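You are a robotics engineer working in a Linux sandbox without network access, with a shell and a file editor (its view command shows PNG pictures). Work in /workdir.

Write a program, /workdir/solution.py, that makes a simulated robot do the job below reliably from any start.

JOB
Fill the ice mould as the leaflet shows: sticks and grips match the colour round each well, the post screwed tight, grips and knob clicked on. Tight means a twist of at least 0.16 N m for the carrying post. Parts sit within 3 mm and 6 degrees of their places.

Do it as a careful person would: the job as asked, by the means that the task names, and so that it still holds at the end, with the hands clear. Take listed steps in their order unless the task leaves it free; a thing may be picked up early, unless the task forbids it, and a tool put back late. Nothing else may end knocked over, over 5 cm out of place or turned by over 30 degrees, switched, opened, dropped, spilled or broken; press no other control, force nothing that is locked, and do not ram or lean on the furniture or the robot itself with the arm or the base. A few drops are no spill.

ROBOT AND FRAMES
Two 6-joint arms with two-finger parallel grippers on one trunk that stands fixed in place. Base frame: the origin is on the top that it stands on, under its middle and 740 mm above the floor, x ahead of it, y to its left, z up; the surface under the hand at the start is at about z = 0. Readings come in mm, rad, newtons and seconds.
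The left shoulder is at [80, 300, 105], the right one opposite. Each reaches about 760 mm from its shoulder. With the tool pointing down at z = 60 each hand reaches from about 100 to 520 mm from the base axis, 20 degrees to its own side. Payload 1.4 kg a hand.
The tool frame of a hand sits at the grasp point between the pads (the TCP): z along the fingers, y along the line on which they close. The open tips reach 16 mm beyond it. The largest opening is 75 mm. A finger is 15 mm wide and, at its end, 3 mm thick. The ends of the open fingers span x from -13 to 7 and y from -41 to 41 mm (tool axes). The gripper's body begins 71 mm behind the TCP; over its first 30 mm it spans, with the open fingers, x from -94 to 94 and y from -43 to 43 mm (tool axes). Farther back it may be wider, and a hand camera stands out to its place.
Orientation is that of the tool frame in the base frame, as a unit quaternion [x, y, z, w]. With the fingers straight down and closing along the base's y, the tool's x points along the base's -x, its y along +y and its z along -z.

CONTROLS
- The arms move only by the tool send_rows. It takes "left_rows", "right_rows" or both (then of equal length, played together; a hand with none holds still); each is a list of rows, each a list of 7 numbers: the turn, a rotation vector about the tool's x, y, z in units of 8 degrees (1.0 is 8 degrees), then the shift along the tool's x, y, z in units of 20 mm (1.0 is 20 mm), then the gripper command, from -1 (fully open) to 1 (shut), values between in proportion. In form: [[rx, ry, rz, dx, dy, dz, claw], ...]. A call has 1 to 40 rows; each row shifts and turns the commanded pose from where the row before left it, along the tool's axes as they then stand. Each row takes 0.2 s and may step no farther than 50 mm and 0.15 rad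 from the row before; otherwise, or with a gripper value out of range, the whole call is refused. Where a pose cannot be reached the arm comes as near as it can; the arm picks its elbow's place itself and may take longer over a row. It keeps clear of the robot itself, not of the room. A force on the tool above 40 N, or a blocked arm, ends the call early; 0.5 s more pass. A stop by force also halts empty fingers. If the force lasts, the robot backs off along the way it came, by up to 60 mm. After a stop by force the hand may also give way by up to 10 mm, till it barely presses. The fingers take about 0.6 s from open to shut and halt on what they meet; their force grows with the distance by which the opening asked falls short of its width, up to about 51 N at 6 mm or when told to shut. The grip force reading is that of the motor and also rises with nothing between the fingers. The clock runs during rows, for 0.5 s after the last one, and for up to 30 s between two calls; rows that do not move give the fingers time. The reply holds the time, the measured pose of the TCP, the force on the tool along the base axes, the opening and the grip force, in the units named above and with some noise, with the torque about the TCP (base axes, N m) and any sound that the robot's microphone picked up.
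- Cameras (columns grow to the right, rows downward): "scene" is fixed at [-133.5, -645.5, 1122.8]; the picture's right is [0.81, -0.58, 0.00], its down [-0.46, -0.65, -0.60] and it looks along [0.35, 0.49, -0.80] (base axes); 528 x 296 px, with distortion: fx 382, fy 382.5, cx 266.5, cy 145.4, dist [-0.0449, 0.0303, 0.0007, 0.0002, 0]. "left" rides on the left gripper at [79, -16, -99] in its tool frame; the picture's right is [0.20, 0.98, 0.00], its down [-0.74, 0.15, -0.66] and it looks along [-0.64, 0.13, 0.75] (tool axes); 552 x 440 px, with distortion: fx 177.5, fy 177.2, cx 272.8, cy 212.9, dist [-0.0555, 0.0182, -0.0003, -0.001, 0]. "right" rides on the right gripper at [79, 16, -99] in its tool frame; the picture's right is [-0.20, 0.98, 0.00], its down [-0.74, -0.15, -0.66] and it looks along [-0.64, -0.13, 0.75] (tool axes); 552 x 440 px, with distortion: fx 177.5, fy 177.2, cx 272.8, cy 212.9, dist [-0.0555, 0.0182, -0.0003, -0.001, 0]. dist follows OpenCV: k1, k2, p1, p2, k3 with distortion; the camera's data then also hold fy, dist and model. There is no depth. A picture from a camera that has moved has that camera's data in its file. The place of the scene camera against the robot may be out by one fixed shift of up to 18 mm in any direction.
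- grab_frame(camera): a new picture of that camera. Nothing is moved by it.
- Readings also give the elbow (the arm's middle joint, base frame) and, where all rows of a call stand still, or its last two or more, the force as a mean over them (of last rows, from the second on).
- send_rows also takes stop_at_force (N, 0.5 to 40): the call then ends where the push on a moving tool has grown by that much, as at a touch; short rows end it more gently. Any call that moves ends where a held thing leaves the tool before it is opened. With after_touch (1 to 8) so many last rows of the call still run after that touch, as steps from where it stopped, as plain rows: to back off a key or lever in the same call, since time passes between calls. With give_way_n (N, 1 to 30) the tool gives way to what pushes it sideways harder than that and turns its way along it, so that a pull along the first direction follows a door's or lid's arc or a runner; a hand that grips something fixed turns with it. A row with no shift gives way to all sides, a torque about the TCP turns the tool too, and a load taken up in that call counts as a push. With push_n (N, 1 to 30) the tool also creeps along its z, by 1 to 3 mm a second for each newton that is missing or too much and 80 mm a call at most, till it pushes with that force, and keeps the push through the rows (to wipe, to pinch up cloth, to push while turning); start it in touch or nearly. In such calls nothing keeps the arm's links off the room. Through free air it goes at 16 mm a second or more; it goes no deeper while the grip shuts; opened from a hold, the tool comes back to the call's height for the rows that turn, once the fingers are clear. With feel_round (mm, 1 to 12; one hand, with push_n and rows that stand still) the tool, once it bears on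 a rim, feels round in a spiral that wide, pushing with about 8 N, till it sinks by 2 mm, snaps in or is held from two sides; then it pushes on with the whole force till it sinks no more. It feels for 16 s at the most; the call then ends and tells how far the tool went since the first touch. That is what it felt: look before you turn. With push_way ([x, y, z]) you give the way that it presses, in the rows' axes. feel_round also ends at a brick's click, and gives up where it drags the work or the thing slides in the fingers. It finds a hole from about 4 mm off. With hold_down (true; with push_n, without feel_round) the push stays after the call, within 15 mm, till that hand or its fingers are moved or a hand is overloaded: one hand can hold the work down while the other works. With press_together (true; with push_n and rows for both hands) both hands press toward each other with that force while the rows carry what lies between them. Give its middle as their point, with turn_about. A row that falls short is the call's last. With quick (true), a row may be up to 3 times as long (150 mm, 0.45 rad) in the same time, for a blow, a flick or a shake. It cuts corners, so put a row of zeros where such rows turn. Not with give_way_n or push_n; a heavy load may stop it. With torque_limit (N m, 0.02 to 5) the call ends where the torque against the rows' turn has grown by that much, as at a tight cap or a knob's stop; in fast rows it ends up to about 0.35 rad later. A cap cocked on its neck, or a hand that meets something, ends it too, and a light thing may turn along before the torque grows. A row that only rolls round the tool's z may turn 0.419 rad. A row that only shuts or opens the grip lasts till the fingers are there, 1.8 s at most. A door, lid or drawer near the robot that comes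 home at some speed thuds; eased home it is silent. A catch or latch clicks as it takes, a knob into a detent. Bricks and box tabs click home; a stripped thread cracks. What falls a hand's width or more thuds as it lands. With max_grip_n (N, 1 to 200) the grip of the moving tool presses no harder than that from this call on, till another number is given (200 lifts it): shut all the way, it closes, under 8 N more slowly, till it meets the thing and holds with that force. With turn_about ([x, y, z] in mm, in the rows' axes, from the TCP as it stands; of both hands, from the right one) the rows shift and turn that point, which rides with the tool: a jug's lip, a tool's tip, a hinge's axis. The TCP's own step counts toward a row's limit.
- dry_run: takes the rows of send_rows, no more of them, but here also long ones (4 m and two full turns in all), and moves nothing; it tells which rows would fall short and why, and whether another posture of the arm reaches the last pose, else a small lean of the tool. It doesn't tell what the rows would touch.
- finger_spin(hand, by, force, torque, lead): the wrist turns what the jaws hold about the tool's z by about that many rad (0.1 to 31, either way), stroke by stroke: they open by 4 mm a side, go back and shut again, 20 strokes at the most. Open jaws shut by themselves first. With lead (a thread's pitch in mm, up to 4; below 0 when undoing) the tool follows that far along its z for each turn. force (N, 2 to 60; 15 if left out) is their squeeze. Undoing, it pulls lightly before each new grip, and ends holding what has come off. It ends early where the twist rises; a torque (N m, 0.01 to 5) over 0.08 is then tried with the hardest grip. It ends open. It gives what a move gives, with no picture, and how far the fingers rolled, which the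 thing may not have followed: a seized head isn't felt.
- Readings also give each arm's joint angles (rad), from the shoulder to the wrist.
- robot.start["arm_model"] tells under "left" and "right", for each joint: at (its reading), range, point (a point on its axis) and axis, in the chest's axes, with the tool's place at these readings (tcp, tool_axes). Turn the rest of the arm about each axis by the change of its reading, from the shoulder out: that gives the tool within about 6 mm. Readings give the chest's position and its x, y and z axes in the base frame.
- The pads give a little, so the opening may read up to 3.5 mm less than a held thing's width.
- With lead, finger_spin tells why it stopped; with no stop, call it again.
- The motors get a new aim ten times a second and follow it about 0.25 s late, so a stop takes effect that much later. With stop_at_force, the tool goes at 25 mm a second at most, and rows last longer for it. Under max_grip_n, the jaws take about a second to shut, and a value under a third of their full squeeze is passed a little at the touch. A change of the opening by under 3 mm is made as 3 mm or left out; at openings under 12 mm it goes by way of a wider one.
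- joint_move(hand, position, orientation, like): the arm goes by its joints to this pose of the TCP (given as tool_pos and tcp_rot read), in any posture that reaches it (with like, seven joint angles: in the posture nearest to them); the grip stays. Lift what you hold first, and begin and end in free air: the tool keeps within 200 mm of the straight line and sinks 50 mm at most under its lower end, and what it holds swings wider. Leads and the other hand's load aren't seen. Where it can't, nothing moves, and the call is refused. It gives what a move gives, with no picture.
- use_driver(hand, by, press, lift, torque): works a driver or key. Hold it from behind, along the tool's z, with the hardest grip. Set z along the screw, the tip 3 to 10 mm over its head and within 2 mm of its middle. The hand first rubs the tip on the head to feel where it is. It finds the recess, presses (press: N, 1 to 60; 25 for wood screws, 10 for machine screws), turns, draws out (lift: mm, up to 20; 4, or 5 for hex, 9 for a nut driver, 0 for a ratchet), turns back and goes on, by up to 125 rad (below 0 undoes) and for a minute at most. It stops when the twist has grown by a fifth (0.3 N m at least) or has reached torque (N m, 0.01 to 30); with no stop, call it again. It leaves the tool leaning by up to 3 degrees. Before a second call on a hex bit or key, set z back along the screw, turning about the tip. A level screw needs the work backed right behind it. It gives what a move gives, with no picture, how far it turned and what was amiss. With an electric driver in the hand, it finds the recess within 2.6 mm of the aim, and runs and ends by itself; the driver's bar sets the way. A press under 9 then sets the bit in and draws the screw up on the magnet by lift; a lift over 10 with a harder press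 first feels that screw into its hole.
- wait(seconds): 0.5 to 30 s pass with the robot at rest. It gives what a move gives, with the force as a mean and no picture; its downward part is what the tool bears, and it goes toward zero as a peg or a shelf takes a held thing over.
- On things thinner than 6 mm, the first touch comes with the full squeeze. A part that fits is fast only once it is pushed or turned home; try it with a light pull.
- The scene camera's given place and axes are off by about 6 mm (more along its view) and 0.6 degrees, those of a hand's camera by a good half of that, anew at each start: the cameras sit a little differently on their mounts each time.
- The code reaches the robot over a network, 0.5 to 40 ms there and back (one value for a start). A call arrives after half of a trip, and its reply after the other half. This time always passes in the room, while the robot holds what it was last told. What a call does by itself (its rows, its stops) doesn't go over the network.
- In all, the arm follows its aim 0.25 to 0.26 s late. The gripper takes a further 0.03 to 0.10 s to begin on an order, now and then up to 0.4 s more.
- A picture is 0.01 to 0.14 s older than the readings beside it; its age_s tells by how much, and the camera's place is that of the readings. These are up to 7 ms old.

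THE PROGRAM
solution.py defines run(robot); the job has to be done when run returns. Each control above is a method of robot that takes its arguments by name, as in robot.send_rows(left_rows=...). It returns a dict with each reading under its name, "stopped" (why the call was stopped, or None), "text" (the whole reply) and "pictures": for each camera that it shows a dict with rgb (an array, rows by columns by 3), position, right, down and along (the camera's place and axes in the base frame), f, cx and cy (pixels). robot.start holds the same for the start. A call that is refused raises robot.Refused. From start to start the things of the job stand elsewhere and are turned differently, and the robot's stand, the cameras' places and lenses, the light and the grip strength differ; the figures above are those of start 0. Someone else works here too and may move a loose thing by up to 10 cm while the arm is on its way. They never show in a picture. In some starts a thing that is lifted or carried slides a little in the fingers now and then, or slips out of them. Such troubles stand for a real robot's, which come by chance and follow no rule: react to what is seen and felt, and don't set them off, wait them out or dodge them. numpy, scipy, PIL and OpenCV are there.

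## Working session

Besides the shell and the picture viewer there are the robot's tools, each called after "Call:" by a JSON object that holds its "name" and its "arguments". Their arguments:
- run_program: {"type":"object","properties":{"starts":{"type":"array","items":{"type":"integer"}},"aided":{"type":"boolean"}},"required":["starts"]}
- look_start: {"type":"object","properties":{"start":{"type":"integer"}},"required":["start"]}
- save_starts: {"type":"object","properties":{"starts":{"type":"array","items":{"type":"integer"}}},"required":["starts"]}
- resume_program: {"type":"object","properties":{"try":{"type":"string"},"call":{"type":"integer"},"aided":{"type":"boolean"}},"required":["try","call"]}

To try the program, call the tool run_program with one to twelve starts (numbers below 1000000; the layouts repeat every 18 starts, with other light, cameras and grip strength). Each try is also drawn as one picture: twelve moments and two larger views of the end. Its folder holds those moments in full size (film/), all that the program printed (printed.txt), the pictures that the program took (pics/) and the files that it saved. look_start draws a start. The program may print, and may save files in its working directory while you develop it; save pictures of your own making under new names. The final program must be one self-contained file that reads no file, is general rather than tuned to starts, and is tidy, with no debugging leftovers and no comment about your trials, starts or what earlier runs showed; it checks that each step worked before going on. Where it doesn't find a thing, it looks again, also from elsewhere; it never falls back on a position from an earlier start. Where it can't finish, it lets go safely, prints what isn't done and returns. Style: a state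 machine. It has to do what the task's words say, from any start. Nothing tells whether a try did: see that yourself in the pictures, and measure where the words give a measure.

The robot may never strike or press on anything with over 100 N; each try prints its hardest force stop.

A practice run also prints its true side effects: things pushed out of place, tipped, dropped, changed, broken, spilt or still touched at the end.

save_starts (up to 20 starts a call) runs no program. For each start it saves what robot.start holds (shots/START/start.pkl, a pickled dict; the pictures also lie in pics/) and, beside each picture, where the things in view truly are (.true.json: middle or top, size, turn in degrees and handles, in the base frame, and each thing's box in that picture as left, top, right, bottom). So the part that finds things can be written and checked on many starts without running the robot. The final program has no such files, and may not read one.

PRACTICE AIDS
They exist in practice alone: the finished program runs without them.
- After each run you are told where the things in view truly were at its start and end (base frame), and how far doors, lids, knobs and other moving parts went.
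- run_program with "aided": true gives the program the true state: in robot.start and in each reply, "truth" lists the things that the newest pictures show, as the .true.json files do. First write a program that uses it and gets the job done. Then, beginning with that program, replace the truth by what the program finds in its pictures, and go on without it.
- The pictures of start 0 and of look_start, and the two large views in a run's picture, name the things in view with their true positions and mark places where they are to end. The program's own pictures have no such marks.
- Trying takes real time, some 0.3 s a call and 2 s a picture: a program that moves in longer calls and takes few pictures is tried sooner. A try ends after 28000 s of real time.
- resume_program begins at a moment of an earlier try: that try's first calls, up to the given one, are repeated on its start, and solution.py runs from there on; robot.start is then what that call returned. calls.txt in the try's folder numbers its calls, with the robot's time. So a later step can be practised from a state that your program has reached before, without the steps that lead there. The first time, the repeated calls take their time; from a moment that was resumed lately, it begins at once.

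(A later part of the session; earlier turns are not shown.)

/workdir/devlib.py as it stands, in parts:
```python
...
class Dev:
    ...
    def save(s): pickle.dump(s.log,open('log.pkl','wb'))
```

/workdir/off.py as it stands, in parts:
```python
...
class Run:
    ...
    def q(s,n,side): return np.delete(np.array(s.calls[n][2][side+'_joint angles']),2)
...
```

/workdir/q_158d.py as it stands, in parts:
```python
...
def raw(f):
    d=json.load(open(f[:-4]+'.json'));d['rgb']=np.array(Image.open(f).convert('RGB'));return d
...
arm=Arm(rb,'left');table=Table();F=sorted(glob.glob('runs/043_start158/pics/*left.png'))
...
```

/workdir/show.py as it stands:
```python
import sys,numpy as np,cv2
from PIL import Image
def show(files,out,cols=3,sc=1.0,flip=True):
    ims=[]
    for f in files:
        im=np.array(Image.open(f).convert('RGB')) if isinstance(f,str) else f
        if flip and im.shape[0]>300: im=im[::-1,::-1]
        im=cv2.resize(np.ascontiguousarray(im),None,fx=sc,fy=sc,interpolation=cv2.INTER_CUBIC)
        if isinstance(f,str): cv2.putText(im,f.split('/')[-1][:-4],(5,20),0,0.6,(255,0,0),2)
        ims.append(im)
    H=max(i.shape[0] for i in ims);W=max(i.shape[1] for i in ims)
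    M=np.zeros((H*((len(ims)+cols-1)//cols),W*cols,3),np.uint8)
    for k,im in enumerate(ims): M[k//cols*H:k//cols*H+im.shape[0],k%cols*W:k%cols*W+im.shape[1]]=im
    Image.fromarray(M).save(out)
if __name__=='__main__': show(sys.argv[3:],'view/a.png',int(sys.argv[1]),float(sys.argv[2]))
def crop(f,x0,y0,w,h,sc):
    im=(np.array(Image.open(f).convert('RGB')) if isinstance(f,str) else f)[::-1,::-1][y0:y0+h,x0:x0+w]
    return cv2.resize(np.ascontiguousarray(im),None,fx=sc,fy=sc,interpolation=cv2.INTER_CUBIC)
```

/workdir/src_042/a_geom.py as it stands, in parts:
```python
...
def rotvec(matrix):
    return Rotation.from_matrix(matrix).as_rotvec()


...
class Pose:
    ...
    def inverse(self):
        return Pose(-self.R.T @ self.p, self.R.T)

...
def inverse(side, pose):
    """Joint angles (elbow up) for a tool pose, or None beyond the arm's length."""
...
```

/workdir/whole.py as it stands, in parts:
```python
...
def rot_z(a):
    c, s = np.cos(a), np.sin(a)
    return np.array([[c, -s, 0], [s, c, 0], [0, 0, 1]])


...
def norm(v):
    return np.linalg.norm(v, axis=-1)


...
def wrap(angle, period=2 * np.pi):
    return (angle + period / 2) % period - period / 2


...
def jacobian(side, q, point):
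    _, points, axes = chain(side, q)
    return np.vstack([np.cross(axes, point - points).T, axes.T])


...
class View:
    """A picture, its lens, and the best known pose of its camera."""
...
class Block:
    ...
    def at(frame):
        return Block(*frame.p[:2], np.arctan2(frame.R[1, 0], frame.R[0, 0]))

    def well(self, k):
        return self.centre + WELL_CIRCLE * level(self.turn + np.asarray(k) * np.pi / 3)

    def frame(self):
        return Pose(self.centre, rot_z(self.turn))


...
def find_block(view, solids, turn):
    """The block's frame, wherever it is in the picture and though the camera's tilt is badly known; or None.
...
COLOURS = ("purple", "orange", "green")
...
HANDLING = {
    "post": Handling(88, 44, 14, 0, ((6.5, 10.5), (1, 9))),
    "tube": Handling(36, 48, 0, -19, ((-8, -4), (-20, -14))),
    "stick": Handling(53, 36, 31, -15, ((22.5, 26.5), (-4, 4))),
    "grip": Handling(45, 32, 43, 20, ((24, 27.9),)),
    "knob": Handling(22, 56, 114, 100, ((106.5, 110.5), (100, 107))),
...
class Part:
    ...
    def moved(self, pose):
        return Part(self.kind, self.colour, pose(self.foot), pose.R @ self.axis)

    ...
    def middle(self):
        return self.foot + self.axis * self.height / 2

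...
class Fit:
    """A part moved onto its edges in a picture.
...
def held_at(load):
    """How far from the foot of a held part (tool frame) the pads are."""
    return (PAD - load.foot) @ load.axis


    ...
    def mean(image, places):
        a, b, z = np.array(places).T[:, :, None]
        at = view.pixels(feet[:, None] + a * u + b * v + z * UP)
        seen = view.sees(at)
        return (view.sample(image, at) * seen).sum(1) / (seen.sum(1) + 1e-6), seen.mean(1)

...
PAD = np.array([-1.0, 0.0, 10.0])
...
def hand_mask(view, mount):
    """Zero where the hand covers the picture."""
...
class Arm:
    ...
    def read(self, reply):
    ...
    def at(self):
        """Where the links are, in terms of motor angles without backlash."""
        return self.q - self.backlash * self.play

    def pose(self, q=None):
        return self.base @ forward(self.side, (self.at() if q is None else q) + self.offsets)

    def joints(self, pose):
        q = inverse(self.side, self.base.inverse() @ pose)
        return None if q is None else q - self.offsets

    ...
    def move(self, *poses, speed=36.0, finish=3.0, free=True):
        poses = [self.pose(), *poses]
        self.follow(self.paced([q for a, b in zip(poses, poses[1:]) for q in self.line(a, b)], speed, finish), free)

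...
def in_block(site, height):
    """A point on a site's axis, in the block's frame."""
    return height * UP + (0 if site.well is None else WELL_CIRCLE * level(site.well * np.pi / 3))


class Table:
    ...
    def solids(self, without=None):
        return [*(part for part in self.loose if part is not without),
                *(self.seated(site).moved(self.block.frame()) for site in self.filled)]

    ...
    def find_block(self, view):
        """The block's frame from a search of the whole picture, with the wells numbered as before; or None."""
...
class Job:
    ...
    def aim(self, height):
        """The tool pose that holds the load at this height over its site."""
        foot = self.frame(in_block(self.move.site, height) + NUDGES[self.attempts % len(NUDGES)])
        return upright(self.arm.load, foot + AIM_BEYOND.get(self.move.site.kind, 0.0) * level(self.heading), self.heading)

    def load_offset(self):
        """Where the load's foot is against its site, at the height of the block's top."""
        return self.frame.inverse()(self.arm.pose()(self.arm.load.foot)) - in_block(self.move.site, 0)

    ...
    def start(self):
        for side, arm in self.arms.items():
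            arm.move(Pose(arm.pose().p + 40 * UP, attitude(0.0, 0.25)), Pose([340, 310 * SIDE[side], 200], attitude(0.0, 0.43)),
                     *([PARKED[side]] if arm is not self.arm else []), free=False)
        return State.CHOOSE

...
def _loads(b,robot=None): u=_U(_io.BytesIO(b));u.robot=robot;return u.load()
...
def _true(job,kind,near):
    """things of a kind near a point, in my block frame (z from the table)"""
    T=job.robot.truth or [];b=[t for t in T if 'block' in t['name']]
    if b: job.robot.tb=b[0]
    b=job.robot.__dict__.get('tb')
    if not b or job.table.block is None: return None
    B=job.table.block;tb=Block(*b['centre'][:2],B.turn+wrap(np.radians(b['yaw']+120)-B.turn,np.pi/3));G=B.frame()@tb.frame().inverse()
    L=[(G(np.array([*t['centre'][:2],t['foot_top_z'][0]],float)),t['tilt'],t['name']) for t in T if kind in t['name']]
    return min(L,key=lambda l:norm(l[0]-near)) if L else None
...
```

```bash
cd /workdir && cat >> q_158d.py <<'E'
print('residuals with the last calibration')
for f in F[2:34]:
    view=View(raw(f));q=inverse('left',view.pose@arm.given_mount.inverse());arm.play=np.sign(q-arm.q);arm.q=q
    view.q,view.play,view.gap=q,arm.play,75.0;view.pose=arm.pose()@arm.mount;view.free*=hand_mask(view,arm.mount)
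    fr=table.find_block(view)
    if fr is None: print(f[-12:-9],'none',q);continue
    print(f[-12:-9],'q',q,'res',(fr.p-table.block.centre).round(1),'rot',(1000*rotvec(fr.R@table.block.frame().R.T)).round(),'along',view.pose.R[:,2].round(1),json.load(open(f[:-4]+'.json')).get('age_s'))
E
OMP_NUM_THREADS=1 python3 q_158d.py | sed -n '/residuals/,$p'; grep -n "JOINT_M" src/a_geom.py
```

```text
residuals with the last calibration
010 q [ 0.8   0.54  0.93  1.35  1.36 -0.55] res [-4.7 -0.7 -3.3] rot [  5.   7. -13.] along [ 0.4 -0.8 -0.4] 0.044
013 q [ 0.88  0.58  1.05  0.96  1.45 -0.18] res [-0.3  0.7 -0.8] rot [ 1.  1. -0.] along [ 0.6 -0.8 -0.3] 0.028
017 q [0.95 0.81 0.78 1.13 1.6  0.04] res [-0.4  0.7 -1.1] rot [ 1.  0. -1.] along [ 0.7 -0.6 -0.4] 0.037
020 q [ 0.87  0.98  0.41  1.39  1.45 -0.27] res [ -6.8   9.6 -15.1] rot [34. 29. -1.] along [ 0.5 -0.7 -0.4] 0.022
024 q [0.86 0.63 0.9  1.12 1.6  0.01] res [ 8.2 -8.6 15.4] rot [-35. -26.   2.] along [ 0.8 -0.6 -0.3] 0.025
027 q [ 1.03  0.78  0.6   1.16  1.53 -0.07] res [-0.5  0.1  0.1] rot [-1.  2.  1.] along [ 0.6 -0.8 -0.2] 0.043
031 q [0.96 0.61 1.02 1.05 1.74 0.26] res [-0.2  1.1 -1.9] rot [1. 3. 1.] along [ 0.8 -0.4 -0.3] 0.03
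034 q [1.11 0.73 0.76 1.25 1.93 0.62] res [-0.7  0.4 -0.5] rot [-2.  1. -2.] along [ 0.9 -0.2 -0.3] 0.018
038 q [0.96 0.95 0.43 1.41 1.96 0.73] res [ 0.7  1.6 -1.4] rot [ 3.  1. -1.] along [ 1.   0.  -0.3] 0.023
041 q [1.02 0.5  1.12 1.28 2.12 0.95] res [ 4.9 -7.5 12. ] rot [-26. -12.   1.] along [ 1.   0.2 -0.2] 0.026
045 q [1.02 0.72 0.8  1.33 1.93 0.81] res [-2.7 -0.9 -1.2] rot [ 2. -1. -7.] along [ 0.9  0.  -0.4] 0.03
048 q [1.12 0.89 0.45 1.39 1.83 0.48] res [-0.8 -0.2 -0. ] rot [-2.  0.  0.] along [ 0.9 -0.4 -0.3] 0.038
052 q [0.93 0.65 0.85 1.1  1.63 0.09] res [-0.2  1.6 -1.9] rot [-1.  5.  2.] along [ 0.8 -0.6 -0.3] 0.029
055 q [ 0.97  0.38  1.3   0.88  1.46 -0.16] res [-0.3 -0.1 -0.7] rot [1. 4. 1.] along [ 0.5 -0.8 -0.2] 0.047
059 q [ 0.77  0.67  0.89  1.09  1.24 -0.52] res [ 0.7  1.4 -1.5] rot [2. 0. 0.] along [ 0.4 -0.9 -0.2] 0.034
062 q [ 0.93  0.93  0.41  1.38  1.33 -0.51] res [-3.   4.4 -6.6] rot [16. 11. -3.] along [ 0.3 -0.9 -0.3] 0.042
066 q [ 0.84  0.62  0.86  1.43  1.01 -1.04] res [ 5.5 -5.2 10.1] rot [-21. -18.  -1.] along [-0.2 -0.9 -0.3] 0.048
069 q [ 0.93  0.51  1.1   0.97  1.29 -0.42] res [-0.5  0.4 -0.9] rot [-1.  4.  0.] along [ 0.3 -0.9 -0.2] 0.028
073 q [ 0.84  0.67  0.89  1.34  1.17 -0.94] res [-0.7  1.6 -1.7] rot [ 4.  1. -1.] along [-0.1 -0.9 -0.4] 0.037
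077 q [ 0.9   0.94  0.49  1.44  1.31 -0.76] res [-1.   1.  -1.2] rot [ 1.  1. -3.] along [ 0.1 -0.9 -0.4] 0.033
080 q [0.84 0.91 0.59 1.2  1.63 0.07] res [ 0.2  2.3 -2.8] rot [2. 2. 2.] along [ 0.8 -0.5 -0.4] 0.02
084 q [1.06 0.72 0.86 1.08 1.74 0.26] res [-1.4  0.8 -1. ] rot [-2.  4.  1.] along [ 0.8 -0.5 -0.3] 0.019
088 q [1.   0.5  1.22 0.84 1.76 0.24] res [ 0.2  0.1 -0.9] rot [0. 3. 4.] along [ 0.9 -0.5 -0.2] 0.047
096 none [ 0.69 -0.01  1.59  1.27  1.51 -0.16]
100 q [ 0.91  0.32  1.04  1.37  1.48 -0.19] res [-0.2  1.3 -1. ] rot [ 6.  4. -1.] along [ 0.6 -0.7 -0.4] 0.047
104 q [ 1.    0.57  1.08  1.    1.51 -0.11] res [-1.   0.2 -0.1] rot [-0.  1. -1.] along [ 0.6 -0.8 -0.3] 0.028
107 q [ 0.92  0.78  0.81  1.12  1.58 -0.01] res [-0.1  0.5 -1.3] rot [ 1.  1. -0.] along [ 0.7 -0.6 -0.4] 0.046
111 q [1.06 0.4  1.32 0.85 1.75 0.23] res [ 0.  -0.5 -0.7] rot [0. 2. 2.] along [ 0.8 -0.5 -0.2] 0.021
114 q [1.1  0.6  1.02 1.19 2.09 0.89] res [-0.1 -0.1 -0.1] rot [ 1. -1. -1.] along [ 1.   0.1 -0.2] 0.024
118 q [1.13 0.89 0.54 1.39 2.07 0.88] res [-0.2  1.2 -0.1] rot [ 0. -1.  1.] along [ 1.   0.  -0.2] 0.026
121 q [ 0.96  1.    0.4   1.35  1.27 -0.59] res [-0.4 -0.5 -0.1] rot [ 2.  3. -0.] along [ 0.1 -0.9 -0.3] 0.019
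125 q [ 0.85  0.69  0.9   1.29  1.09 -0.98] res [ 0.8 -0.   1.2] rot [-3. -2. -1.] along [-0.1 -0.9 -0.3] 0.04
24:JOINT_MIN = np.array([-2.583, -1.536, 0.33, -1.536, 0.035, -2.059])
25:JOINT_MAX = np.array([3.019, 2.059, 3.054, 1.536, 3.107, 2.059])
147:    return -1.0 if q is None else min((q - JOINT_MIN).min(), (JOINT_MAX - q).min())
```

```bash
cd /workdir && sed -n 1,70p runs/043_start158/calls.txt | awk '{printf "%s:%s:%s ",$1,$2,substr($4,1,5)}'; echo; python3 -c "
import json
for n in ('017','020','024','027'):
    d=json.load(open('runs/043_start158/pics/%s_left.json'%n));print(n,{k:d[k] for k in d if k not in('dist','f','fy','cx','cy','model')})
"; python3 show.py 4 0.58 runs/043_start158/pics/0{17,20,24,27}_left.png
```

```text
1:2.8:send_ 2:6.9:send_ 3:7.6:joint 4:10.6:send_ 5:10.6:grab_ 6:11.6:joint 7:14.3:send_ 8:14.4:grab_ 9:15.7:joint 10:17.8:send_ 11:17.8:grab_ 12:18.7:joint 13:20.9:send_ 14:20.9:grab_ 15:21.8:joint 16:23.9:send_ 17:23.9:grab_ 18:25.3:joint 19:27.6:send_ 20:27.6:grab_ 21:28.9:joint 22:31.1:send_ 23:31.1:grab_ 24:32.4:joint 25:34.7:send_ 26:34.7:grab_ 27:35.6:joint 28:37.7:send_ 29:37.7:grab_ 30:38.7:joint 31:41.0:send_ 32:41.0:grab_ 33:41.9:joint 34:44.7:send_ 35:44.7:grab_ 36:46.0:joint 37:48.1:send_ 38:48.2:grab_ 39:49.1:joint 40:51.4:send_ 41:51.4:grab_ 42:52.4:joint 43:54.7:send_ 44:54.7:grab_ 45:55.8:joint 46:58.2:send_ 47:58.2:grab_ 48:59.2:joint 49:61.5:send_ 50:61.5:grab_ 51:62.5:joint 52:64.8:send_ 53:64.9:grab_ 54:66.2:joint 55:68.7:send_ 56:68.7:grab_ 57:70.0:joint 58:72.6:send_ 59:72.6:grab_ 60:74.0:joint 61:76.5:send_ 62:76.5:grab_ 63:77.5:joint 64:79.6:send_ 65:79.6:grab_ 66:80.5:joint 67:84.1:send_ 68:84.1:grab_ 69:85.1:joint 70:87.2:send_ 
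017 {'position': [280.2, -39.4, 161.6], 'right': [0.6502, 0.7568, -0.0674], 'down': [0.3649, -0.2331, 0.9015], 'along': [0.6665, -0.6107, -0.4276], 'age_s': 0.037}
020 {'position': [328.2, -4.4, 177.8], 'right': [0.825, 0.5575, -0.0923], 'down': [0.3275, -0.3386, 0.8821], 'along': [0.4606, -0.758, -0.4618], 'age_s': 0.022}
024 {'position': [292.6, 2.4, 204.5], 'right': [0.6101, 0.7885, -0.0778], 'down': [0.329, -0.1627, 0.9302], 'along': [0.7208, -0.5931, -0.3587], 'age_s': 0.025}
027 {'position': [263.1, -58.0, 212.6], 'right': [0.8025, 0.5862, -0.1113], 'down': [0.2414, -0.1485, 0.959], 'along': [0.5457, -0.7964, -0.2607], 'age_s': 0.043}
```

View /workdir/view/a.png

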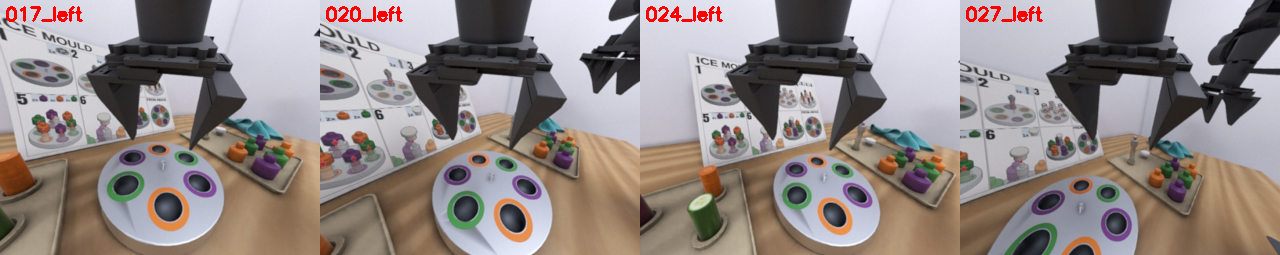

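```bash
cd /workdir && cat > q_drift.py <<'E'
from off import *
import os,collections
K=collections.defaultdict(list)
for d in sorted(sum((glob.glob('runs/%s*'%p) for p in sys.argv[1:]),[])):
    R=Run(os.path.basename(d));L=open(d+'/log.txt').read()
    S={int(m[1]):np.array(m[2].split(),float) for m in re.finditer(r'#(\d+) sight .*?offset \[(.*?)\]',L)}
    for a,b in zip(R.states,R.states[1:]):
        if a['state']!='LOWER' or a['n'] not in S or a['n']+2 not in S: continue
        j=whole._loads(a['job']);arm=j.arm;n=a['n'];H=rot_z(-j.heading)@j.frame.R;o0,o1=H@S[n],H@S[n+2]
        q0,q1=R.q(n,arm.side),R.q(n+1,arm.side);goal=arm.joints(j.aim(HANDLING[arm.load.kind].steps[0][0]))
        K[arm.load.kind].append([*o0,*o1,b['n']-n,*(goal-arm.at()),*(q1-q0),*arm.play])
pickle.dump(dict(K),open('/tmp/drift.pkl','wb'))
for k,v in K.items():
    x=np.array(v);c=x[:,5]>HANDLING[k].steps[0][1]
    for l,m in(('free',~c),('caught',c)):
        if m.sum()>2: print(k,l,m.sum(),'above',x[m,:3].mean(0),x[m,:3].std(0),'low',x[m,3:6].mean(0),x[m,3:6].std(0),'drift sd',(x[m,3:5]-x[m,:2]).std(0))
    print('   wanted |dq|',np.median(abs(x[:,7:13]),0)*1000,'err sd',(x[~c,13:19]-x[~c,7:13]).std(0)*1000)
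E
OMP_NUM_THREADS=1 python3 q_drift.py 042
```

```text
Traceback (most recent call last):
  File "/workdir/q_drift.py", line 10, in <module>
    q0,q1=R.q(n,arm.side),R.q(n+1,arm.side);goal=arm.joints(j.aim(HANDLING[arm.load.kind].steps[0][0]))
          ~~~^^^^^^^^^^^^
  File "/workdir/off.py", line 22, in q
    def q(s,n,side): return np.delete(np.array(s.calls[n][2][side+'_joint angles']),2)
                                               ~~~~~~~~~~~~~^^^^^^^^^^^^^^^^^^^^^^
KeyError: 'right_joint angles'
```

```bash
cd /workdir && sed -i 's/q0,q1=R.q(n,arm.side)/q0,q1=R.q(n-1,arm.side)/' q_drift.py && OMP_NUM_THREADS=1 python3 q_drift.py 042
```

```text
post free 12 above [ 0.32  0.29 20.83] [0.52 0.54 1.13] low [ 0.39 -0.11  6.95] [0.56 0.4  1.52] drift sd [0.94 0.75]
   wanted |dq| [ 0.75  3.3  58.74 55.13  1.44  1.81] err sd [2.47 3.11 4.83 4.03 3.27 4.07]
tube free 56 above [-0.16 -0.12  5.68] [0.78 0.67 1.73] low [-0.04 -0.04 -7.97] [0.46 0.4  1.42] drift sd [0.97 0.82]
tube caught 16 above [-0.4   0.1   4.89] [0.56 0.91 1.37] low [-0.5   0.4  -1.85] [0.81 1.69 0.68] drift sd [0.74 1.03]
   wanted |dq| [ 1.24  7.8  49.53 57.64  1.6   1.84] err sd [3.46 4.35 6.93 5.5  3.78 2.51]
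stick free 116 above [-0.18 -0.09 36.36] [0.71 0.68 1.54] low [ 0.14 -0.05 22.36] [0.75 0.71 1.15] drift sd [0.97 0.99]
   wanted |dq| [ 1.37  6.22 65.32 61.88  1.58  1.85] err sd [3.12 3.79 6.6  5.21 3.34 3.51]
grip free 57 above [ 0.72  0.17 48.55] [0.64 0.65 1.2 ] low [ 1.12  0.34 24.4 ] [0.48 0.57 1.19] drift sd [0.88 0.99]
grip caught 15 above [ 0.77  0.18 48.37] [0.69 0.66 1.31] low [ 1.37  0.33 29.62] [0.95 0.56 0.59] drift sd [1.08 0.84]
   wanted |dq| [  1.38   4.33 101.1  101.95   2.     1.81] err sd [3.68 3.85 4.85 4.08 3.54 3.95]
knob free 12 above [ -0.63  -0.03 119.2 ] [0.65 0.64 0.86] low [  0.26   0.07 107.11] [0.24 0.47 1.39] drift sd [0.73 0.8 ]
   wanted |dq| [ 1.16 14.13 70.54 60.21  1.91  2.28] err sd [4.24 3.76 4.07 3.48 4.5  4.07]
```

```bash
cd /workdir && OMP_NUM_THREADS=1 python3 q_153.py 041_start146 500 -86 | awk 'NR%2==0 || /array/' | tail -42; python3 - <<'E'
import glob,re
for d in sorted(glob.glob('/workdir/runs/041_start146')):
    L=[l.split() for l in open(d+'/calls.txt')];s=''.join({'send_rows':'s','grab_frame':'G','joint_move':'j','dry_run':''}[l[3]] for l in L if len(l)>3 and l[3] in('send_rows','grab_frame','joint_move','dry_run'))
    print(re.sub(r'(sssss?G)',r'\1\n',s[-260:]))
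E
```

```text
502 _left             |             |             |             |             |            
506 _left             |             |             |             |             | g  0.3 -0.4
512 _left             |             |             |             | p  0.3 -0.7 | g  0.3 -0.1
526 _left o  1.4  0.3 |             |             |             | p  0.2 -1.0 |            
532 _left o  1.0  0.9 | p  1.9 -3.1 |             |             | p  0.2 -1.1 |            
540 _left o  1.3  0.8 |             |             |             | p  0.2 -1.1 |            
544 _left o  1.2  0.9 |             |             |             | p  0.2 -1.3 |            
548 _left o  1.3  0.5 |             |             |             | p  0.2 -1.2 |            
556 _left o  1.1  0.9 | p -0.1 -2.3 |             |             | p  0.2 -1.0 |            
564 _left o  1.3  0.5 |             |             |             | p  0.2 -1.3 |            
568 _left o  1.3  0.5 |             |             |             | p  0.1 -1.2 |            
575 _left p  1.9 -0.6 | p -1.1 -2.8 |             |             | p -0.2 -1.5 |            
580 _left p  1.9 -0.5 | p -1.1 -2.9 |             |             | p -0.1 -1.9 |            
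586 _left o  1.8  0.7 | p -0.7 -2.0 |             |             | p  0.3 -0.8 |            
590 _left o  1.8  0.3 | p -0.5 -2.1 |             |             | p  0.2 -0.5 |            
597 _left o  1.7  0.5 | p -0.5 -2.0 |             | o -0.0 -1.5 |             | g  0.5 -1.2
604 _left o  1.1  1.0 | p -0.6 -1.8 |             |             | p  0.4 -1.0 |            
608 _left o  1.5  0.7 | p -0.4 -2.1 |             |             | p  0.1 -0.8 |            
615 _left o  1.4  0.4 | p -0.7 -3.0 |             | o -0.6 -2.5 | p -0.0 -1.4 |            
620 _left o  1.4 -0.0 | p -0.7 -2.8 |             | o -0.6 -2.4 | p -0.0 -1.6 |            
626 _left             | p -0.6 -1.5 |             | o -0.6 -1.7 | p  0.1 -0.9 |            
632 _left o  1.7  0.5 | p -0.7 -1.9 | g  0.9 -1.5 | o -0.6 -1.6 | p  0.1 -0.9 |            
640 _left             | p -0.8 -1.5 |             | o -0.7 -1.8 | p  0.1 -0.3 |            
644 _left g  1.4  0.8 |             |             | o -0.7 -1.5 | p  0.2 -1.4 | g  0.8 -1.1
651 _left o  1.4  0.7 | p -0.9 -1.8 | g  0.8 -3.0 | o -0.7 -1.6 | p  0.2 -1.1 |            
660 _left             | p -0.9 -1.4 |             | o -0.6 -1.5 | p  0.1 -1.0 |            
665 _left g  1.4  0.4 | p -0.4 -1.1 |             | o -0.6 -1.7 | p  0.1 -1.0 |            
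724 right o  1.6  0.7 |             | g  0.2 -0.4 |             |             | g  1.2 -0.9
745 right o  1.4  0.7 |             |             | o -0.7 -2.2 |             | g  1.4 -0.5
749 right o  1.5  0.8 |             |             | o -0.3 -1.7 |             |            
770 right             |             |             |             |             |            
809 right             |             |             |             | p  0.7 -0.7 | g  0.7 -0.1
813 right             |             |             |             | p  0.7 -0.8 | g  0.6 -0.1
817 right             |             |             |             | p  0.6 -0.7 | g  0.7 -0.4
838 right             |             |             |             | p  0.6 -0.6 |            
842 right             |             |             |             | p  0.4 -0.7 |            
849 right             |             |             |             | p  0.7 -0.7 |            
873 right             |             |             |             |             |            
891 right             |             |             |             |             |            
895 right             |             |             |             |             |            
[array([ 58., -28.]), array([53., 36.]), array([-4., 64.]), array([-58.,  28.]), array([-53., -36.]), array([  4., -64.])]
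jsGsGsGsGsssGjsGssssG
sGsGsGsssGjsGsGssGjsGsGsGsssGjsGssssG
sGsGsssGjsGssssssG
sGsGsGsssGjsjsGsGssGjsGsGsGsGssssG
jsGsGssGjsGsGsGssssG
jsGsGssGjsGsGsGsGsGsGsGsGsGsGsGssssG
jsGsGssGjssGsGsGsGsGssssG
jsGsGssGjsGsGsGsGssssG
jsGsGssGjsGsGsGsGssssG
jsGsGssGjsGsGsGsssssG
ssjs
```

```bash
cd /workdir && cat > q_reset.py <<'E'
"""q_reset.py RUNPREFIX..: where a stick ends after a first placing / a re-set, against where the hand had it"""
from off import *
import os,collections
K=collections.defaultdict(list)
for d in sorted(sum((glob.glob('runs/%s*'%p) for p in sys.argv[1:]),[])):
    R=Run(os.path.basename(d));L=open(d+'/log.txt').read();last=None
    F=[(m.start(),np.array(m[1].split(),float)) for m in re.finditer(r'fit\[centre\].*?moved \[(.*?)\]',L)]
    for a,b in zip(R.states,R.states[1:]):
        if a['state']!='RELEASE': continue
        j=whole._loads(a['job']);arm=j.arm
        if not arm.load or arm.load.kind!='stick': continue
        pos=L.find('#%d t='%a['n']);s=[f for p,f in F if p>pos]
        if not s: continue
        H=rot_z(-j.heading);o=H@j.frame.R@j.load_offset();pad=H@(arm.pose()(PAD)-j.frame(in_block(j.move.site,0)))
        T0,T1=R.calls[a['n']][2]['truth'],R.calls[a['n']+1][2]['truth'];bl=[t for t in T0 if 'block' in t['name']][0];B=j.table.block
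        tb=Block(*bl['centre'][:2],B.turn+wrap(np.radians(bl['yaw']+120)-B.turn,np.pi/3));w=tb.well(j.move.site.well)[:2]
        g=lambda T:min([t for t in T if 'stick' in t['name']],key=lambda t:norm(np.array(t['centre'][:2])-w))
        xy=lambda t:H[:2,:2]@(np.array(t['centre'][:2])-w)
        K[min(j.resets,1)].append([*o,*(H@s[0])[:2],*pad[:2],*xy(g(T0)),g(T0)['tilt'],g(T0)['foot_top_z'][0]-30,*xy(g(T1)),held_at(arm.load)])
for k,v in K.items():
    x=np.array(v);x=x[norm(x[:,7:9])<7];print('resets',k,len(x))
    for l,c in(('foot seen in hand',x[:,:3]),('pad',x[:,5:7]),('true middle in hand',x[:,7:9]),('tilt, z',x[:,9:11]),('true after',x[:,11:13]),('seen after',x[:,3:5]),('true after-before',x[:,11:13]-x[:,7:9]),('seen after - foot',x[:,3:5]-x[:,:2]),('held at',x[:,13:14])): print('  %-22s'%l,c.mean(0),c.std(0))
    print('  >1.5:',(norm(x[:,3:5])>1.5).mean())
E
OMP_NUM_THREADS=1 python3 q_reset.py 040 042; grep -n "^PAD" src/*.py
```

```text
resets 0 105
  foot seen in hand      [ 0.07  0.   -4.2 ] [0.92 0.62 1.37]
  pad                    [1.56 0.1 ] [1.42 0.66]
  true middle in hand    [-0.19  0.02] [1.44 0.9 ]
  tilt, z                [ 1.37 -4.87] [0.78 1.84]
  true after             [0.6  0.02] [1.45 0.94]
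  seen after             [ 0.65 -0.15] [1.54 0.74]
  true after-before      [0.79 0.01] [0.71 0.49]
  seen after - foot      [ 0.57 -0.16] [1.41 0.52]
  held at                [52.43] [1.2]
  >1.5: 0.4380952380952381
resets 1 68
  foot seen in hand      [ 0.14 -0.1  -4.16] [1.   0.77 1.48]
  pad                    [ 0.06 -0.11] [1.3  0.76]
  true middle in hand    [-0.   -0.08] [1.21 1.23]
  tilt, z                [ 0.96 -5.26] [0.83 1.66]
  true after             [0.2  0.11] [1.08 1.48]
  seen after             [ 0.4  -0.21] [1.   1.25]
  true after-before      [0.2  0.19] [0.53 0.88]
  seen after - foot      [ 0.26 -0.12] [0.58 1.25]
  held at                [56.47] [0.92]
  >1.5: 0.4264705882352941
src/d_hand.py:5:PAD = np.array([-1.0, 0.0, 10.0])
```

```bash
cd /workdir && cat > q_corr.py <<'E'
from off import *
import os
rows=[]
for d in sorted(sum((glob.glob('runs/%s*'%p) for p in sys.argv[1:]),[])):
    R=Run(os.path.basename(d));L=open(d+'/log.txt').read()
    S={int(m[1]):np.array(m[2].split(),float) for m in re.finditer(r'#(\d+) sight .*?offset \[(.*?)\]',L)}
    for a,b in zip(R.states,R.states[1:]):
        if a['state']!='LOWER' or b['state']!='RELEASE' or b['n']-a['n']!=3: continue
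        j=whole._loads(a['job']);k=whole._loads(b['job']);arm=j.arm;n=a['n']
        if arm.load.kind!='stick': continue
        H=rot_z(-j.heading)@j.frame.R;g0=arm.joints(j.aim(22.5));g1=k.arm.joints(k.aim(-4))
        q=[R.q(n-1,arm.side),R.q(n+1,arm.side),R.q(n+3,arm.side)]
        J=jacobian(arm.side,g1,k.aim(-4)(arm.load.foot))[:3]
        rows.append(dict(o=[H@S[n],H@S[n+2],H@k.load_offset()],e0=q[1]-g0,e1=q[2]-g1,d0=g0-q[0],d1=g1-q[1],m0=q[1]-q[0],m1=q[2]-q[1],J=rot_z(-j.heading)@J,play=k.arm.play*k.arm.backlash))
pickle.dump(rows,open('/tmp/corr.pkl','wb'))
A=lambda k:np.array([r[k] for r in rows]);o=A('o');print(len(o),o.std(0))
for ax in range(3): print('axis',ax,'corr above/low %.2f low/end %.2f'%(np.corrcoef(o[:,0,ax],o[:,1,ax])[0,1],np.corrcoef(o[:,1,ax],o[:,2,ax])[0,1]))
e0,e1=A('e0')*1000,A('e1')*1000
print('e0',e0.mean(0),e0.std(0));print('e1',e1.mean(0),e1.std(0));print('corr',[np.corrcoef(e0[:,k],e1[:,k])[0,1].round(2) for k in range(6)])
print('wanted1',(A('d1')*1000).mean(0),(A('d1')*1000).std(0));print('J along',A('J')[:,0].mean(0),'J lat',A('J')[:,1].mean(0))
C=A('J')*(A('e1')-A('play'))[:,None];print('contribution along',C[:,0].std(0),'lateral',C[:,1].std(0))
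E
OMP_NUM_THREADS=1 python3 q_corr.py 040 042
```

```text
172 [[0.71 0.69 1.56]
 [0.72 0.72 1.31]
 [0.94 0.67 1.42]]
axis 0 corr above/low 0.12 low/end 0.50
axis 1 corr above/low -0.01 low/end 0.11
axis 2 corr above/low -0.08 low/end 0.47
e0 [ 1.34  0.73 -1.02 -0.52  0.38  0.51] [2.94 3.72 6.68 5.19 3.19 3.44]
e1 [ 1.74  1.1  -0.9  -0.46  0.35  1.01] [2.83 4.   7.16 5.62 2.45 2.8 ]
corr [np.float64(0.25), np.float64(0.31), np.float64(0.39), np.float64(0.48), np.float64(-0.12), np.float64(-0.38)]
wanted1 [  -0.45   -2.78  112.34 -108.77   -0.04    0.32] [ 3.17 12.79 19.78  8.83  3.16  3.67]
J along [  18.66  -75.26 -299.32 -286.85   -9.5     0.56] J lat [-402.51   -3.07  -11.34  -11.67  208.31  -64.64]
contribution along [0.16 0.3  2.03 1.57 0.13 0.01] lateral [0.63 0.11 0.69 0.52 0.33 0.15]
```

```bash
cd /workdir && cat > q_tilt.py <<'E'
"""q_tilt.py RUNPREFIX..: does a fit with a sideways tilt tell where a held stick will end?"""
from off import *
import os,collections
K=collections.defaultdict(list)
def fit(view,tool,load,solids,spread):
    part,jaws,pad=load.moved(tool),tool.R[:,1],tool(PAD);across=np.cross(jaws,part.axis)
    moves=[[*w,0,0,0] for w in(across,jaws,part.axis)]+[[*np.cross(w,part.middle()-pad),*w] for w in(across,jaws)]
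    return Fit(view,part,np.transpose(moves)*spread,solids)
SP=[[0.6,.4,1.2,.03,0],[0.6,.4,1.2,.03,.025],[1.2,.4,1.2,.015,.025]]
for d in sorted(sum((glob.glob('runs/%s*'%p) for p in sys.argv[1:]),[])):
    R=Run(os.path.basename(d));L=open(d+'/log.txt').read();st=R.states
    F=[(m.start(),np.array(m[1].split(),float)) for m in re.finditer(r'fit\[centre\].*?moved \[(.*?)\]',L)]
    for i,a in enumerate(st):
        if a['state']!='RELEASE' or [s['state'] for s in st[i-2:i]]!=['ALIGN','LOWER']: continue
        j=whole._loads(a['job']);arm=j.arm
        if not arm.load or arm.load.kind!='stick': continue
        pos=L.find('#%d t='%a['n']);s=[f for p,f in F if p>pos]
        if not s: continue
        H=rot_z(-j.heading);e=(H@s[0]-H@j.frame.R@j.load_offset())[:2];row=[*e]
        for n in (st[i-2]['n']+1,st[i-1]['n']):
            v=R.view(n)
            for sp in SP:
                f=fit(v,v.tool,arm.load,j.table.solids(),sp);row+=[*(H@(f.part.foot-v.tool(arm.load.foot)))[:2],f.agreed]
        K[min(j.resets,1)].append(row)
pickle.dump(dict(K),open('/tmp/tilt.pkl','wb'))
for k,v in K.items():
    x=np.array(v);e=x[:,:2];print('resets',k,len(x),'now',e.mean(0),e.std(0))
    for c in range(2*len(SP)):
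        p=x[:,2+3*c:4+3*c];print('  ',('high','low')[c//len(SP)],SP[c%len(SP)],'left',(e-p).mean(0),(e-p).std(0),'slope',[np.polyfit(p[:,a],e[:,a],1)[0].round(2) for a in(0,1)],'agreed',np.percentile(x[:,4+3*c],[5,50]))
E
OMP_NUM_THREADS=1 python3 q_tilt.py 040 042
```

```text
resets 0 105 now [ 0.57 -0.16] [1.41 0.52]
   high [0.6, 0.4, 1.2, 0.03, 0] left [ 0.64 -0.19] [1.35 0.47] slope [np.float64(2.9), np.float64(0.79)] agreed [0.78 0.86]
   high [0.6, 0.4, 1.2, 0.03, 0.025] left [ 0.67 -0.21] [1.24 0.46] slope [np.float64(1.11), np.float64(0.84)] agreed [0.79 0.87]
   high [1.2, 0.4, 1.2, 0.015, 0.025] left [ 0.68 -0.2 ] [1.25 0.45] slope [np.float64(0.95), np.float64(0.92)] agreed [0.79 0.88]
   low [0.6, 0.4, 1.2, 0.03, 0] left [ 0.62 -0.22] [1.34 0.48] slope [np.float64(3.15), np.float64(0.7)] agreed [0.78 0.87]
   low [0.6, 0.4, 1.2, 0.03, 0.025] left [ 0.65 -0.23] [1.2  0.47] slope [np.float64(1.32), np.float64(0.76)] agreed [0.81 0.88]
   low [1.2, 0.4, 1.2, 0.015, 0.025] left [ 0.66 -0.22] [1.2  0.47] slope [np.float64(1.13), np.float64(0.82)] agreed [0.79 0.88]
resets 1 68 now [ 0.26 -0.12] [0.58 1.25]
   high [0.6, 0.4, 1.2, 0.03, 0] left [ 0.48 -0.17] [0.61 0.71] slope [np.float64(0.06), np.float64(0.85)] agreed [0.74 0.83]
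   high [0.6, 0.4, 1.2, 0.03, 0.025] left [ 1.41 -0.09] [0.69 0.71] slope [np.float64(0.3), np.float64(0.84)] agreed [0.8  0.87]
   high [1.2, 0.4, 1.2, 0.015, 0.025] left [ 1.47 -0.07] [0.73 0.7 ] slope [np.float64(0.27), np.float64(0.9)] agreed [0.8  0.88]
   low [0.6, 0.4, 1.2, 0.03, 0] left [ 0.49 -0.17] [0.6  0.69] slope [np.float64(0.3), np.float64(0.89)] agreed [0.75 0.84]
   low [0.6, 0.4, 1.2, 0.03, 0.025] left [ 1.43 -0.09] [0.68 0.7 ] slope [np.float64(0.32), np.float64(0.88)] agreed [0.82 0.88]
   low [1.2, 0.4, 1.2, 0.015, 0.025] left [ 1.48 -0.08] [0.7  0.69] slope [np.float64(0.31), np.float64(0.93)] agreed [0.83 0.88]
```

```bash
cd /workdir && sed -n '/^def upright/,/^def /p;/^def held(/,/^def /p' src/f_plan.py | head -30; python3 - <<'E'
import re
s=open('/workdir/q_tilt.py').read()
s=s.replace("SP=[[0.6,.4,1.2,.03,0],[0.6,.4,1.2,.03,.025],[1.2,.4,1.2,.015,.025]]","SP=[[1.2,.4,1.2,.025,.025],[1.2,.4,1.2,.025,.06],[.5,.4,2,.025,.06],[3,.4,3,.025,.1]]")
s=s.replace("K[min(j.resets,1)].append(row)","K[min(j.resets,1)].append(row+[COLOURS.index(arm.load.colour),np.degrees(np.arccos(-arm.load.axis[2])),held_at(arm.load),arm.gap,int(d.split('start')[1])])")
s+='''
    for c in range(3): m=x[:,-5]==c;print('  ',COLOURS[c],'now',e[m,0].mean().round(2),e[m,0].std().round(2),'loose',(e[m,0]-x[m,5]).mean().round(2),(e[m,0]-x[m,5]).std().round(2),'gap',x[m,-2].mean().round(1),x[m,-2].std().round(2))
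    r=e[:,0]-x[:,5];print('  corr lean, held',[np.corrcoef(r,x[:,k])[0,1].round(2) for k in(-4,-3)],'between runs',np.std([r[x[:,-1]==s].mean() for s in set(x[:,-1])]).round(2),'sorted',np.sort(r)[::6].round(1))
'''
s=s.replace("[np.polyfit(p[:,a],e[:,a],1)[0].round(2) for a in(0,1)]","np.array([np.polyfit(p[:,a],e[:,a],1)[0] for a in(0,1)])")
open('/workdir/q_tilt.py','w').write(s)
E
OMP_NUM_THREADS=1 python3 q_tilt.py 040 042
```

```text
def upright(load, foot, heading):
    """The tool pose that stands its load upright on a point."""
    across = unit(np.array([0.0, 1.0, 0.0]) - load.axis[1] * load.axis)
    R = rot_z(heading) @ np.array([np.cross(across, load.axis), across, load.axis])
    return Pose(foot - R @ load.foot, R)


def toppled(load, part):
def held(part, lean, share=1.0):
    """The part in the frame of a tool that has taken it with this lean, at a share of the usual height."""
    axis = attitude(0.0, lean).T @ UP
    return Part(part.kind, part.colour, PAD - share * HANDLING[part.kind].grasp * axis, axis)


def stance_merit(arm, pose, opening, rise, obstacles, pressing=False, to_beat=-np.inf):
resets 0 105 now [ 0.57 -0.16] [1.41 0.52]
   high [1.2, 0.4, 1.2, 0.025, 0.025] left [ 0.68 -0.21] [1.26 0.46] slope [0.93 0.85] agreed [0.78 0.88]
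   high [1.2, 0.4, 1.2, 0.025, 0.06] left [ 0.66 -0.22] [1.34 0.47] slope [0.65 0.76] agreed [0.79 0.88]
   high [0.5, 0.4, 2, 0.025, 0.06] left [ 0.64 -0.21] [1.3  0.47] slope [0.75 0.75] agreed [0.79 0.88]
   high [3, 0.4, 3, 0.025, 0.1] left [ 0.62 -0.22] [1.53 0.47] slope [0.33 0.72] agreed [0.8  0.88]
   low [1.2, 0.4, 1.2, 0.025, 0.025] left [ 0.66 -0.23] [1.21 0.47] slope [1.11 0.76] agreed [0.8  0.88]
   low [1.2, 0.4, 1.2, 0.025, 0.06] left [ 0.65 -0.23] [1.24 0.47] slope [0.92 0.75] agreed [0.8  0.89]
   low [0.5, 0.4, 2, 0.025, 0.06] left [ 0.62 -0.23] [1.22 0.48] slope [1.02 0.75] agreed [0.79 0.88]
   low [3, 0.4, 3, 0.025, 0.1] left [ 0.65 -0.23] [1.39 0.46] slope [0.52 0.79] agreed [0.82 0.89]
   purple now 0.23 1.33 loose 0.43 1.05 gap 19.9 0.11
   orange now -0.17 1.24 loose -0.24 1.27 gap 19.9 0.11
   green now 1.64 0.92 loose 1.75 0.76 gap 19.9 0.11
  corr lean, held [np.float64(0.15), np.float64(-0.19)] between runs 0.58 sorted [-5.7 -1.3 -0.9 -0.5 -0.1  0.   0.2  0.4  0.6  0.7  1.   1.2  1.4  1.7  1.8  2.2  2.4  2.8]
resets 1 68 now [ 0.26 -0.12] [0.58 1.25]
   high [1.2, 0.4, 1.2, 0.025, 0.025] left [ 1.47 -0.08] [0.72 0.71] slope [0.28 0.85] agreed [0.81 0.88]
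   high [1.2, 0.4, 1.2, 0.025, 0.06] left [ 1.45 -0.09] [0.71 0.71] slope [0.3  0.85] agreed [0.81 0.87]
   high [0.5, 0.4, 2, 0.025, 0.06] left [ 1.45 -0.09] [0.7  0.71] slope [0.29 0.85] agreed [0.8  0.88]
   high [3, 0.4, 3, 0.025, 0.1] left [ 1.44 -0.09] [0.9 0.7] slope [0.21 0.87] agreed [0.83 0.89]
   low [1.2, 0.4, 1.2, 0.025, 0.025] left [ 1.48 -0.08] [0.7  0.69] slope [0.3  0.88] agreed [0.83 0.89]
   low [1.2, 0.4, 1.2, 0.025, 0.06] left [ 1.46 -0.09] [0.68 0.69] slope [0.33 0.88] agreed [0.83 0.88]
   low [0.5, 0.4, 2, 0.025, 0.06] left [ 1.48 -0.09] [0.68 0.69] slope [0.32 0.88] agreed [0.83 0.88]
   low [3, 0.4, 3, 0.025, 0.1] left [ 1.32 -0.12] [0.85 0.69] slope [0.2  0.89] agreed [0.83 0.88]
   purple now 0.23 0.52 loose 1.17 0.55 gap 19.9 0.11
   orange now -0.04 0.55 loose 0.67 0.52 gap 20.0 0.34
   green now 0.4 0.59 loose 1.96 0.44 gap 19.9 0.17
  corr lean, held [np.float64(0.14), np.float64(-0.09)] between runs 0.5 sorted [-0.1  0.5  0.7  1.   1.2  1.4  1.6  1.8  1.9  2.1  2.3  2.7]
```

```bash
cd /workdir && cat > q_tilt2.py <<'E'
"""first placings of sticks: the load as clasped against the load as fitted"""
from off import *
import os
rows=[]
def fit(view,tool,load,solids,spread):
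    part,jaws,pad=load.moved(tool),tool.R[:,1],tool(PAD);across=np.cross(jaws,part.axis)
    moves=[[*w,0,0,0] for w in(across,jaws,part.axis)]+[[*np.cross(w,part.middle()-pad),*w] for w in(across,jaws)]
    return Fit(view,part,np.transpose(moves)*spread,solids)
for d in sorted(sum((glob.glob('runs/%s*'%p) for p in sys.argv[1:]),[])):
    R=Run(os.path.basename(d));L=open(d+'/log.txt').read();st=R.states
    F=[(m.start(),np.array(m[1].split(),float)) for m in re.finditer(r'fit\[centre\].*?moved \[(.*?)\]',L)]
    for i,a in enumerate(st):
        if a['state']!='RELEASE' or [s['state'] for s in st[i-4:i]]!=['PICK','CARRY','ALIGN','LOWER']: continue
        j=whole._loads(a['job']);arm=j.arm
        if not arm.load or arm.load.kind!='stick': continue
        pos=L.find('#%d t='%a['n']);s=[f for p,f in F if p>pos]
        v=R.view(st[i-3]['n']);l0=v.load;H=rot_z(-j.heading);P=arm.pose();site=j.frame(in_block(j.move.site,0))
        T0,T1=R.calls[a['n']][2]['truth'],R.calls[a['n']+1][2]['truth'];bl=[t for t in T0 if 'block' in t['name']][0];B=j.table.block
        tb=Block(*bl['centre'][:2],B.turn+wrap(np.radians(bl['yaw']+120)-B.turn,np.pi/3));w=tb.well(j.move.site.well)[:2]
        g=lambda T:min([t for t in T if 'stick' in t['name']],key=lambda t:norm(np.array(t['centre'][:2])-w))
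        xy=lambda t:H[:2,:2]@(np.array(t['centre'][:2])-w)
        jp=whole._loads(st[i-3]['job']);so=jp.table.solids();at=lambda l:(H@(P(l.foot)-site))[0]
        fs=[fit(v,v.tool,l0,so,sp).part.moved(v.tool.inverse()) for sp in([1.2,.4,1.2,0,0],[1.2,.4,1.2,0,.025])]
        v2=R.view(st[i-1]['n']);f2=fit(v2,v2.tool,l0,j.table.solids(),[1.2,.4,1.2,0,.025]).part.moved(v2.tool.inverse())
        rows.append([COLOURS.index(l0.colour),(H@s[0])[0],xy(g(T1))[0],at(l0),at(fs[0]),at(fs[1]),at(f2),at(arm.load),int(d.split('start')[1])])
x=np.array(rows);np.save('/tmp/t2.npy',x);x=x[abs(x[:,2])<7]
for c in range(3):
    m=x[x[:,0]==c];t=m[:,2];print(COLOURS[c],len(m),'true-seen after %.2f %.2f'%((t-m[:,1]).mean(),(t-m[:,1]).std()))
    for l,p in(('clasp',m[:,3]),('shift fit',m[:,4]),('pivot fit',m[:,5]),('pivot fit at block',m[:,6]),('half',(m[:,3]+m[:,5])/2),('used',m[:,7])): print('   %-20s true: %5.2f %.2f   seen: %5.2f %.2f'%(l,(t-p).mean(),(t-p).std(),(m[:,1]-p).mean(),(m[:,1]-p).std()))
E
OMP_NUM_THREADS=1 python3 q_tilt2.py 038 040 042
```

```text
purple 57 true-seen after -0.12 0.63
   clasp                true: -2.31 1.22   seen: -2.20 1.14
   shift fit            true: -0.82 1.39   seen: -0.70 1.31
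   pivot fit            true: -0.11 1.04   seen:  0.01 1.02
   pivot fit at block   true:  0.04 0.87   seen:  0.16 0.86
   half                 true: -1.21 1.09   seen: -1.10 1.03
   used                 true: -0.02 1.32   seen:  0.10 1.30
orange 60 true-seen after 0.45 0.54
   clasp                true: -1.69 1.14   seen: -2.14 1.18
   shift fit            true: -0.74 1.31   seen: -1.19 1.32
   pivot fit            true:  0.20 0.99   seen: -0.25 1.10
   pivot fit at block   true:  0.08 1.00   seen: -0.37 0.93
   half                 true: -0.74 0.98   seen: -1.19 1.06
   used                 true:  0.01 1.31   seen: -0.44 1.38
green 60 true-seen after -0.35 0.74
   clasp                true: -1.05 1.18   seen: -0.71 1.16
   shift fit            true: -0.25 1.31   seen:  0.10 1.21
   pivot fit            true:  1.01 0.91   seen:  1.36 0.82
   pivot fit at block   true:  0.95 0.84   seen:  1.30 0.75
   half                 true: -0.02 0.97   seen:  0.32 0.92
   used                 true:  0.82 1.33   seen:  1.17 1.20
```

```bash
cd /workdir && python3 - <<'E'
import numpy as np
np.set_printoptions(precision=1,suppress=True,linewidth=200)
x=np.load('/tmp/t2.npy');print(x[np.argsort(-abs(x[:,7]-x[:,5]))[:12]])
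for l,m in (('038',~np.isin(x[:,8],[80,81,82,83,84,85,86,87,88,89,90,91,93,94,137,146,78,79])),('040/42',np.isin(x[:,8],[80,81,82,83,84,85,86,87,88,89,90,91,93,94,137,146,78,79]))):
    y=x[m];b=np.array([0,0.1,1.0])[y[:,0].astype(int)]
    print(l,len(y),[(np.mean(y[:,2]-y[:,k]-b).round(2),np.std(y[:,2]-y[:,k]-b).round(2)) for k in(5,6,7)],np.std(y[:,2]-(y[:,5]+y[:,6])/2-b).round(2))
E
```

```text
[[ 0.   3.5  3.4  4.2  3.7  3.7  2.5 -0.1 90. ]
 [ 0.  -3.1 -2.7  0.9  0.1 -1.9 -2.4  0.9 59. ]
 [ 2.  -1.9 -2.  -0.1 -0.3 -3.  -2.9 -0.4 59. ]
 [ 1.   0.6 -0.  -0.3 -0.3 -2.8 -0.9 -0.5 61. ]
 [ 1.  -2.5 -2.1  1.1  0.9 -1.6 -1.5  0.7 57. ]
 [ 2.  -1.2 -1.2 -0.2 -0.4 -2.8 -2.6 -0.4 65. ]
 [ 1.  -3.6 -3.3  0.3 -0.5 -2.9 -2.8 -0.6 55. ]
 [ 2.  -2.2 -2.   1.2  0.7 -1.6 -1.5  0.7 54. ]
 [ 1.  -3.4 -2.2  0.4 -0.3 -2.6 -2.5 -0.5 65. ]
 [ 2.   1.2 -0.1  0.7  0.5 -1.6 -1.2  0.5 57. ]
 [ 2.   0.  -0.   1.6  1.  -1.4 -1.2  0.6 63. ]
 [ 0.  -1.4 -2.5  0.9 -0.5 -1.  -1.4  0.9 87. ]]
038 72 [(np.float64(0.13), np.float64(0.92)), (np.float64(0.14), np.float64(0.76)), (np.float64(-0.46), np.float64(1.39))] 0.82
040/42 105 [(np.float64(-0.09), np.float64(1.02)), (np.float64(-0.11), np.float64(0.99)), (np.float64(0.15), np.float64(1.21))] 0.93
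```

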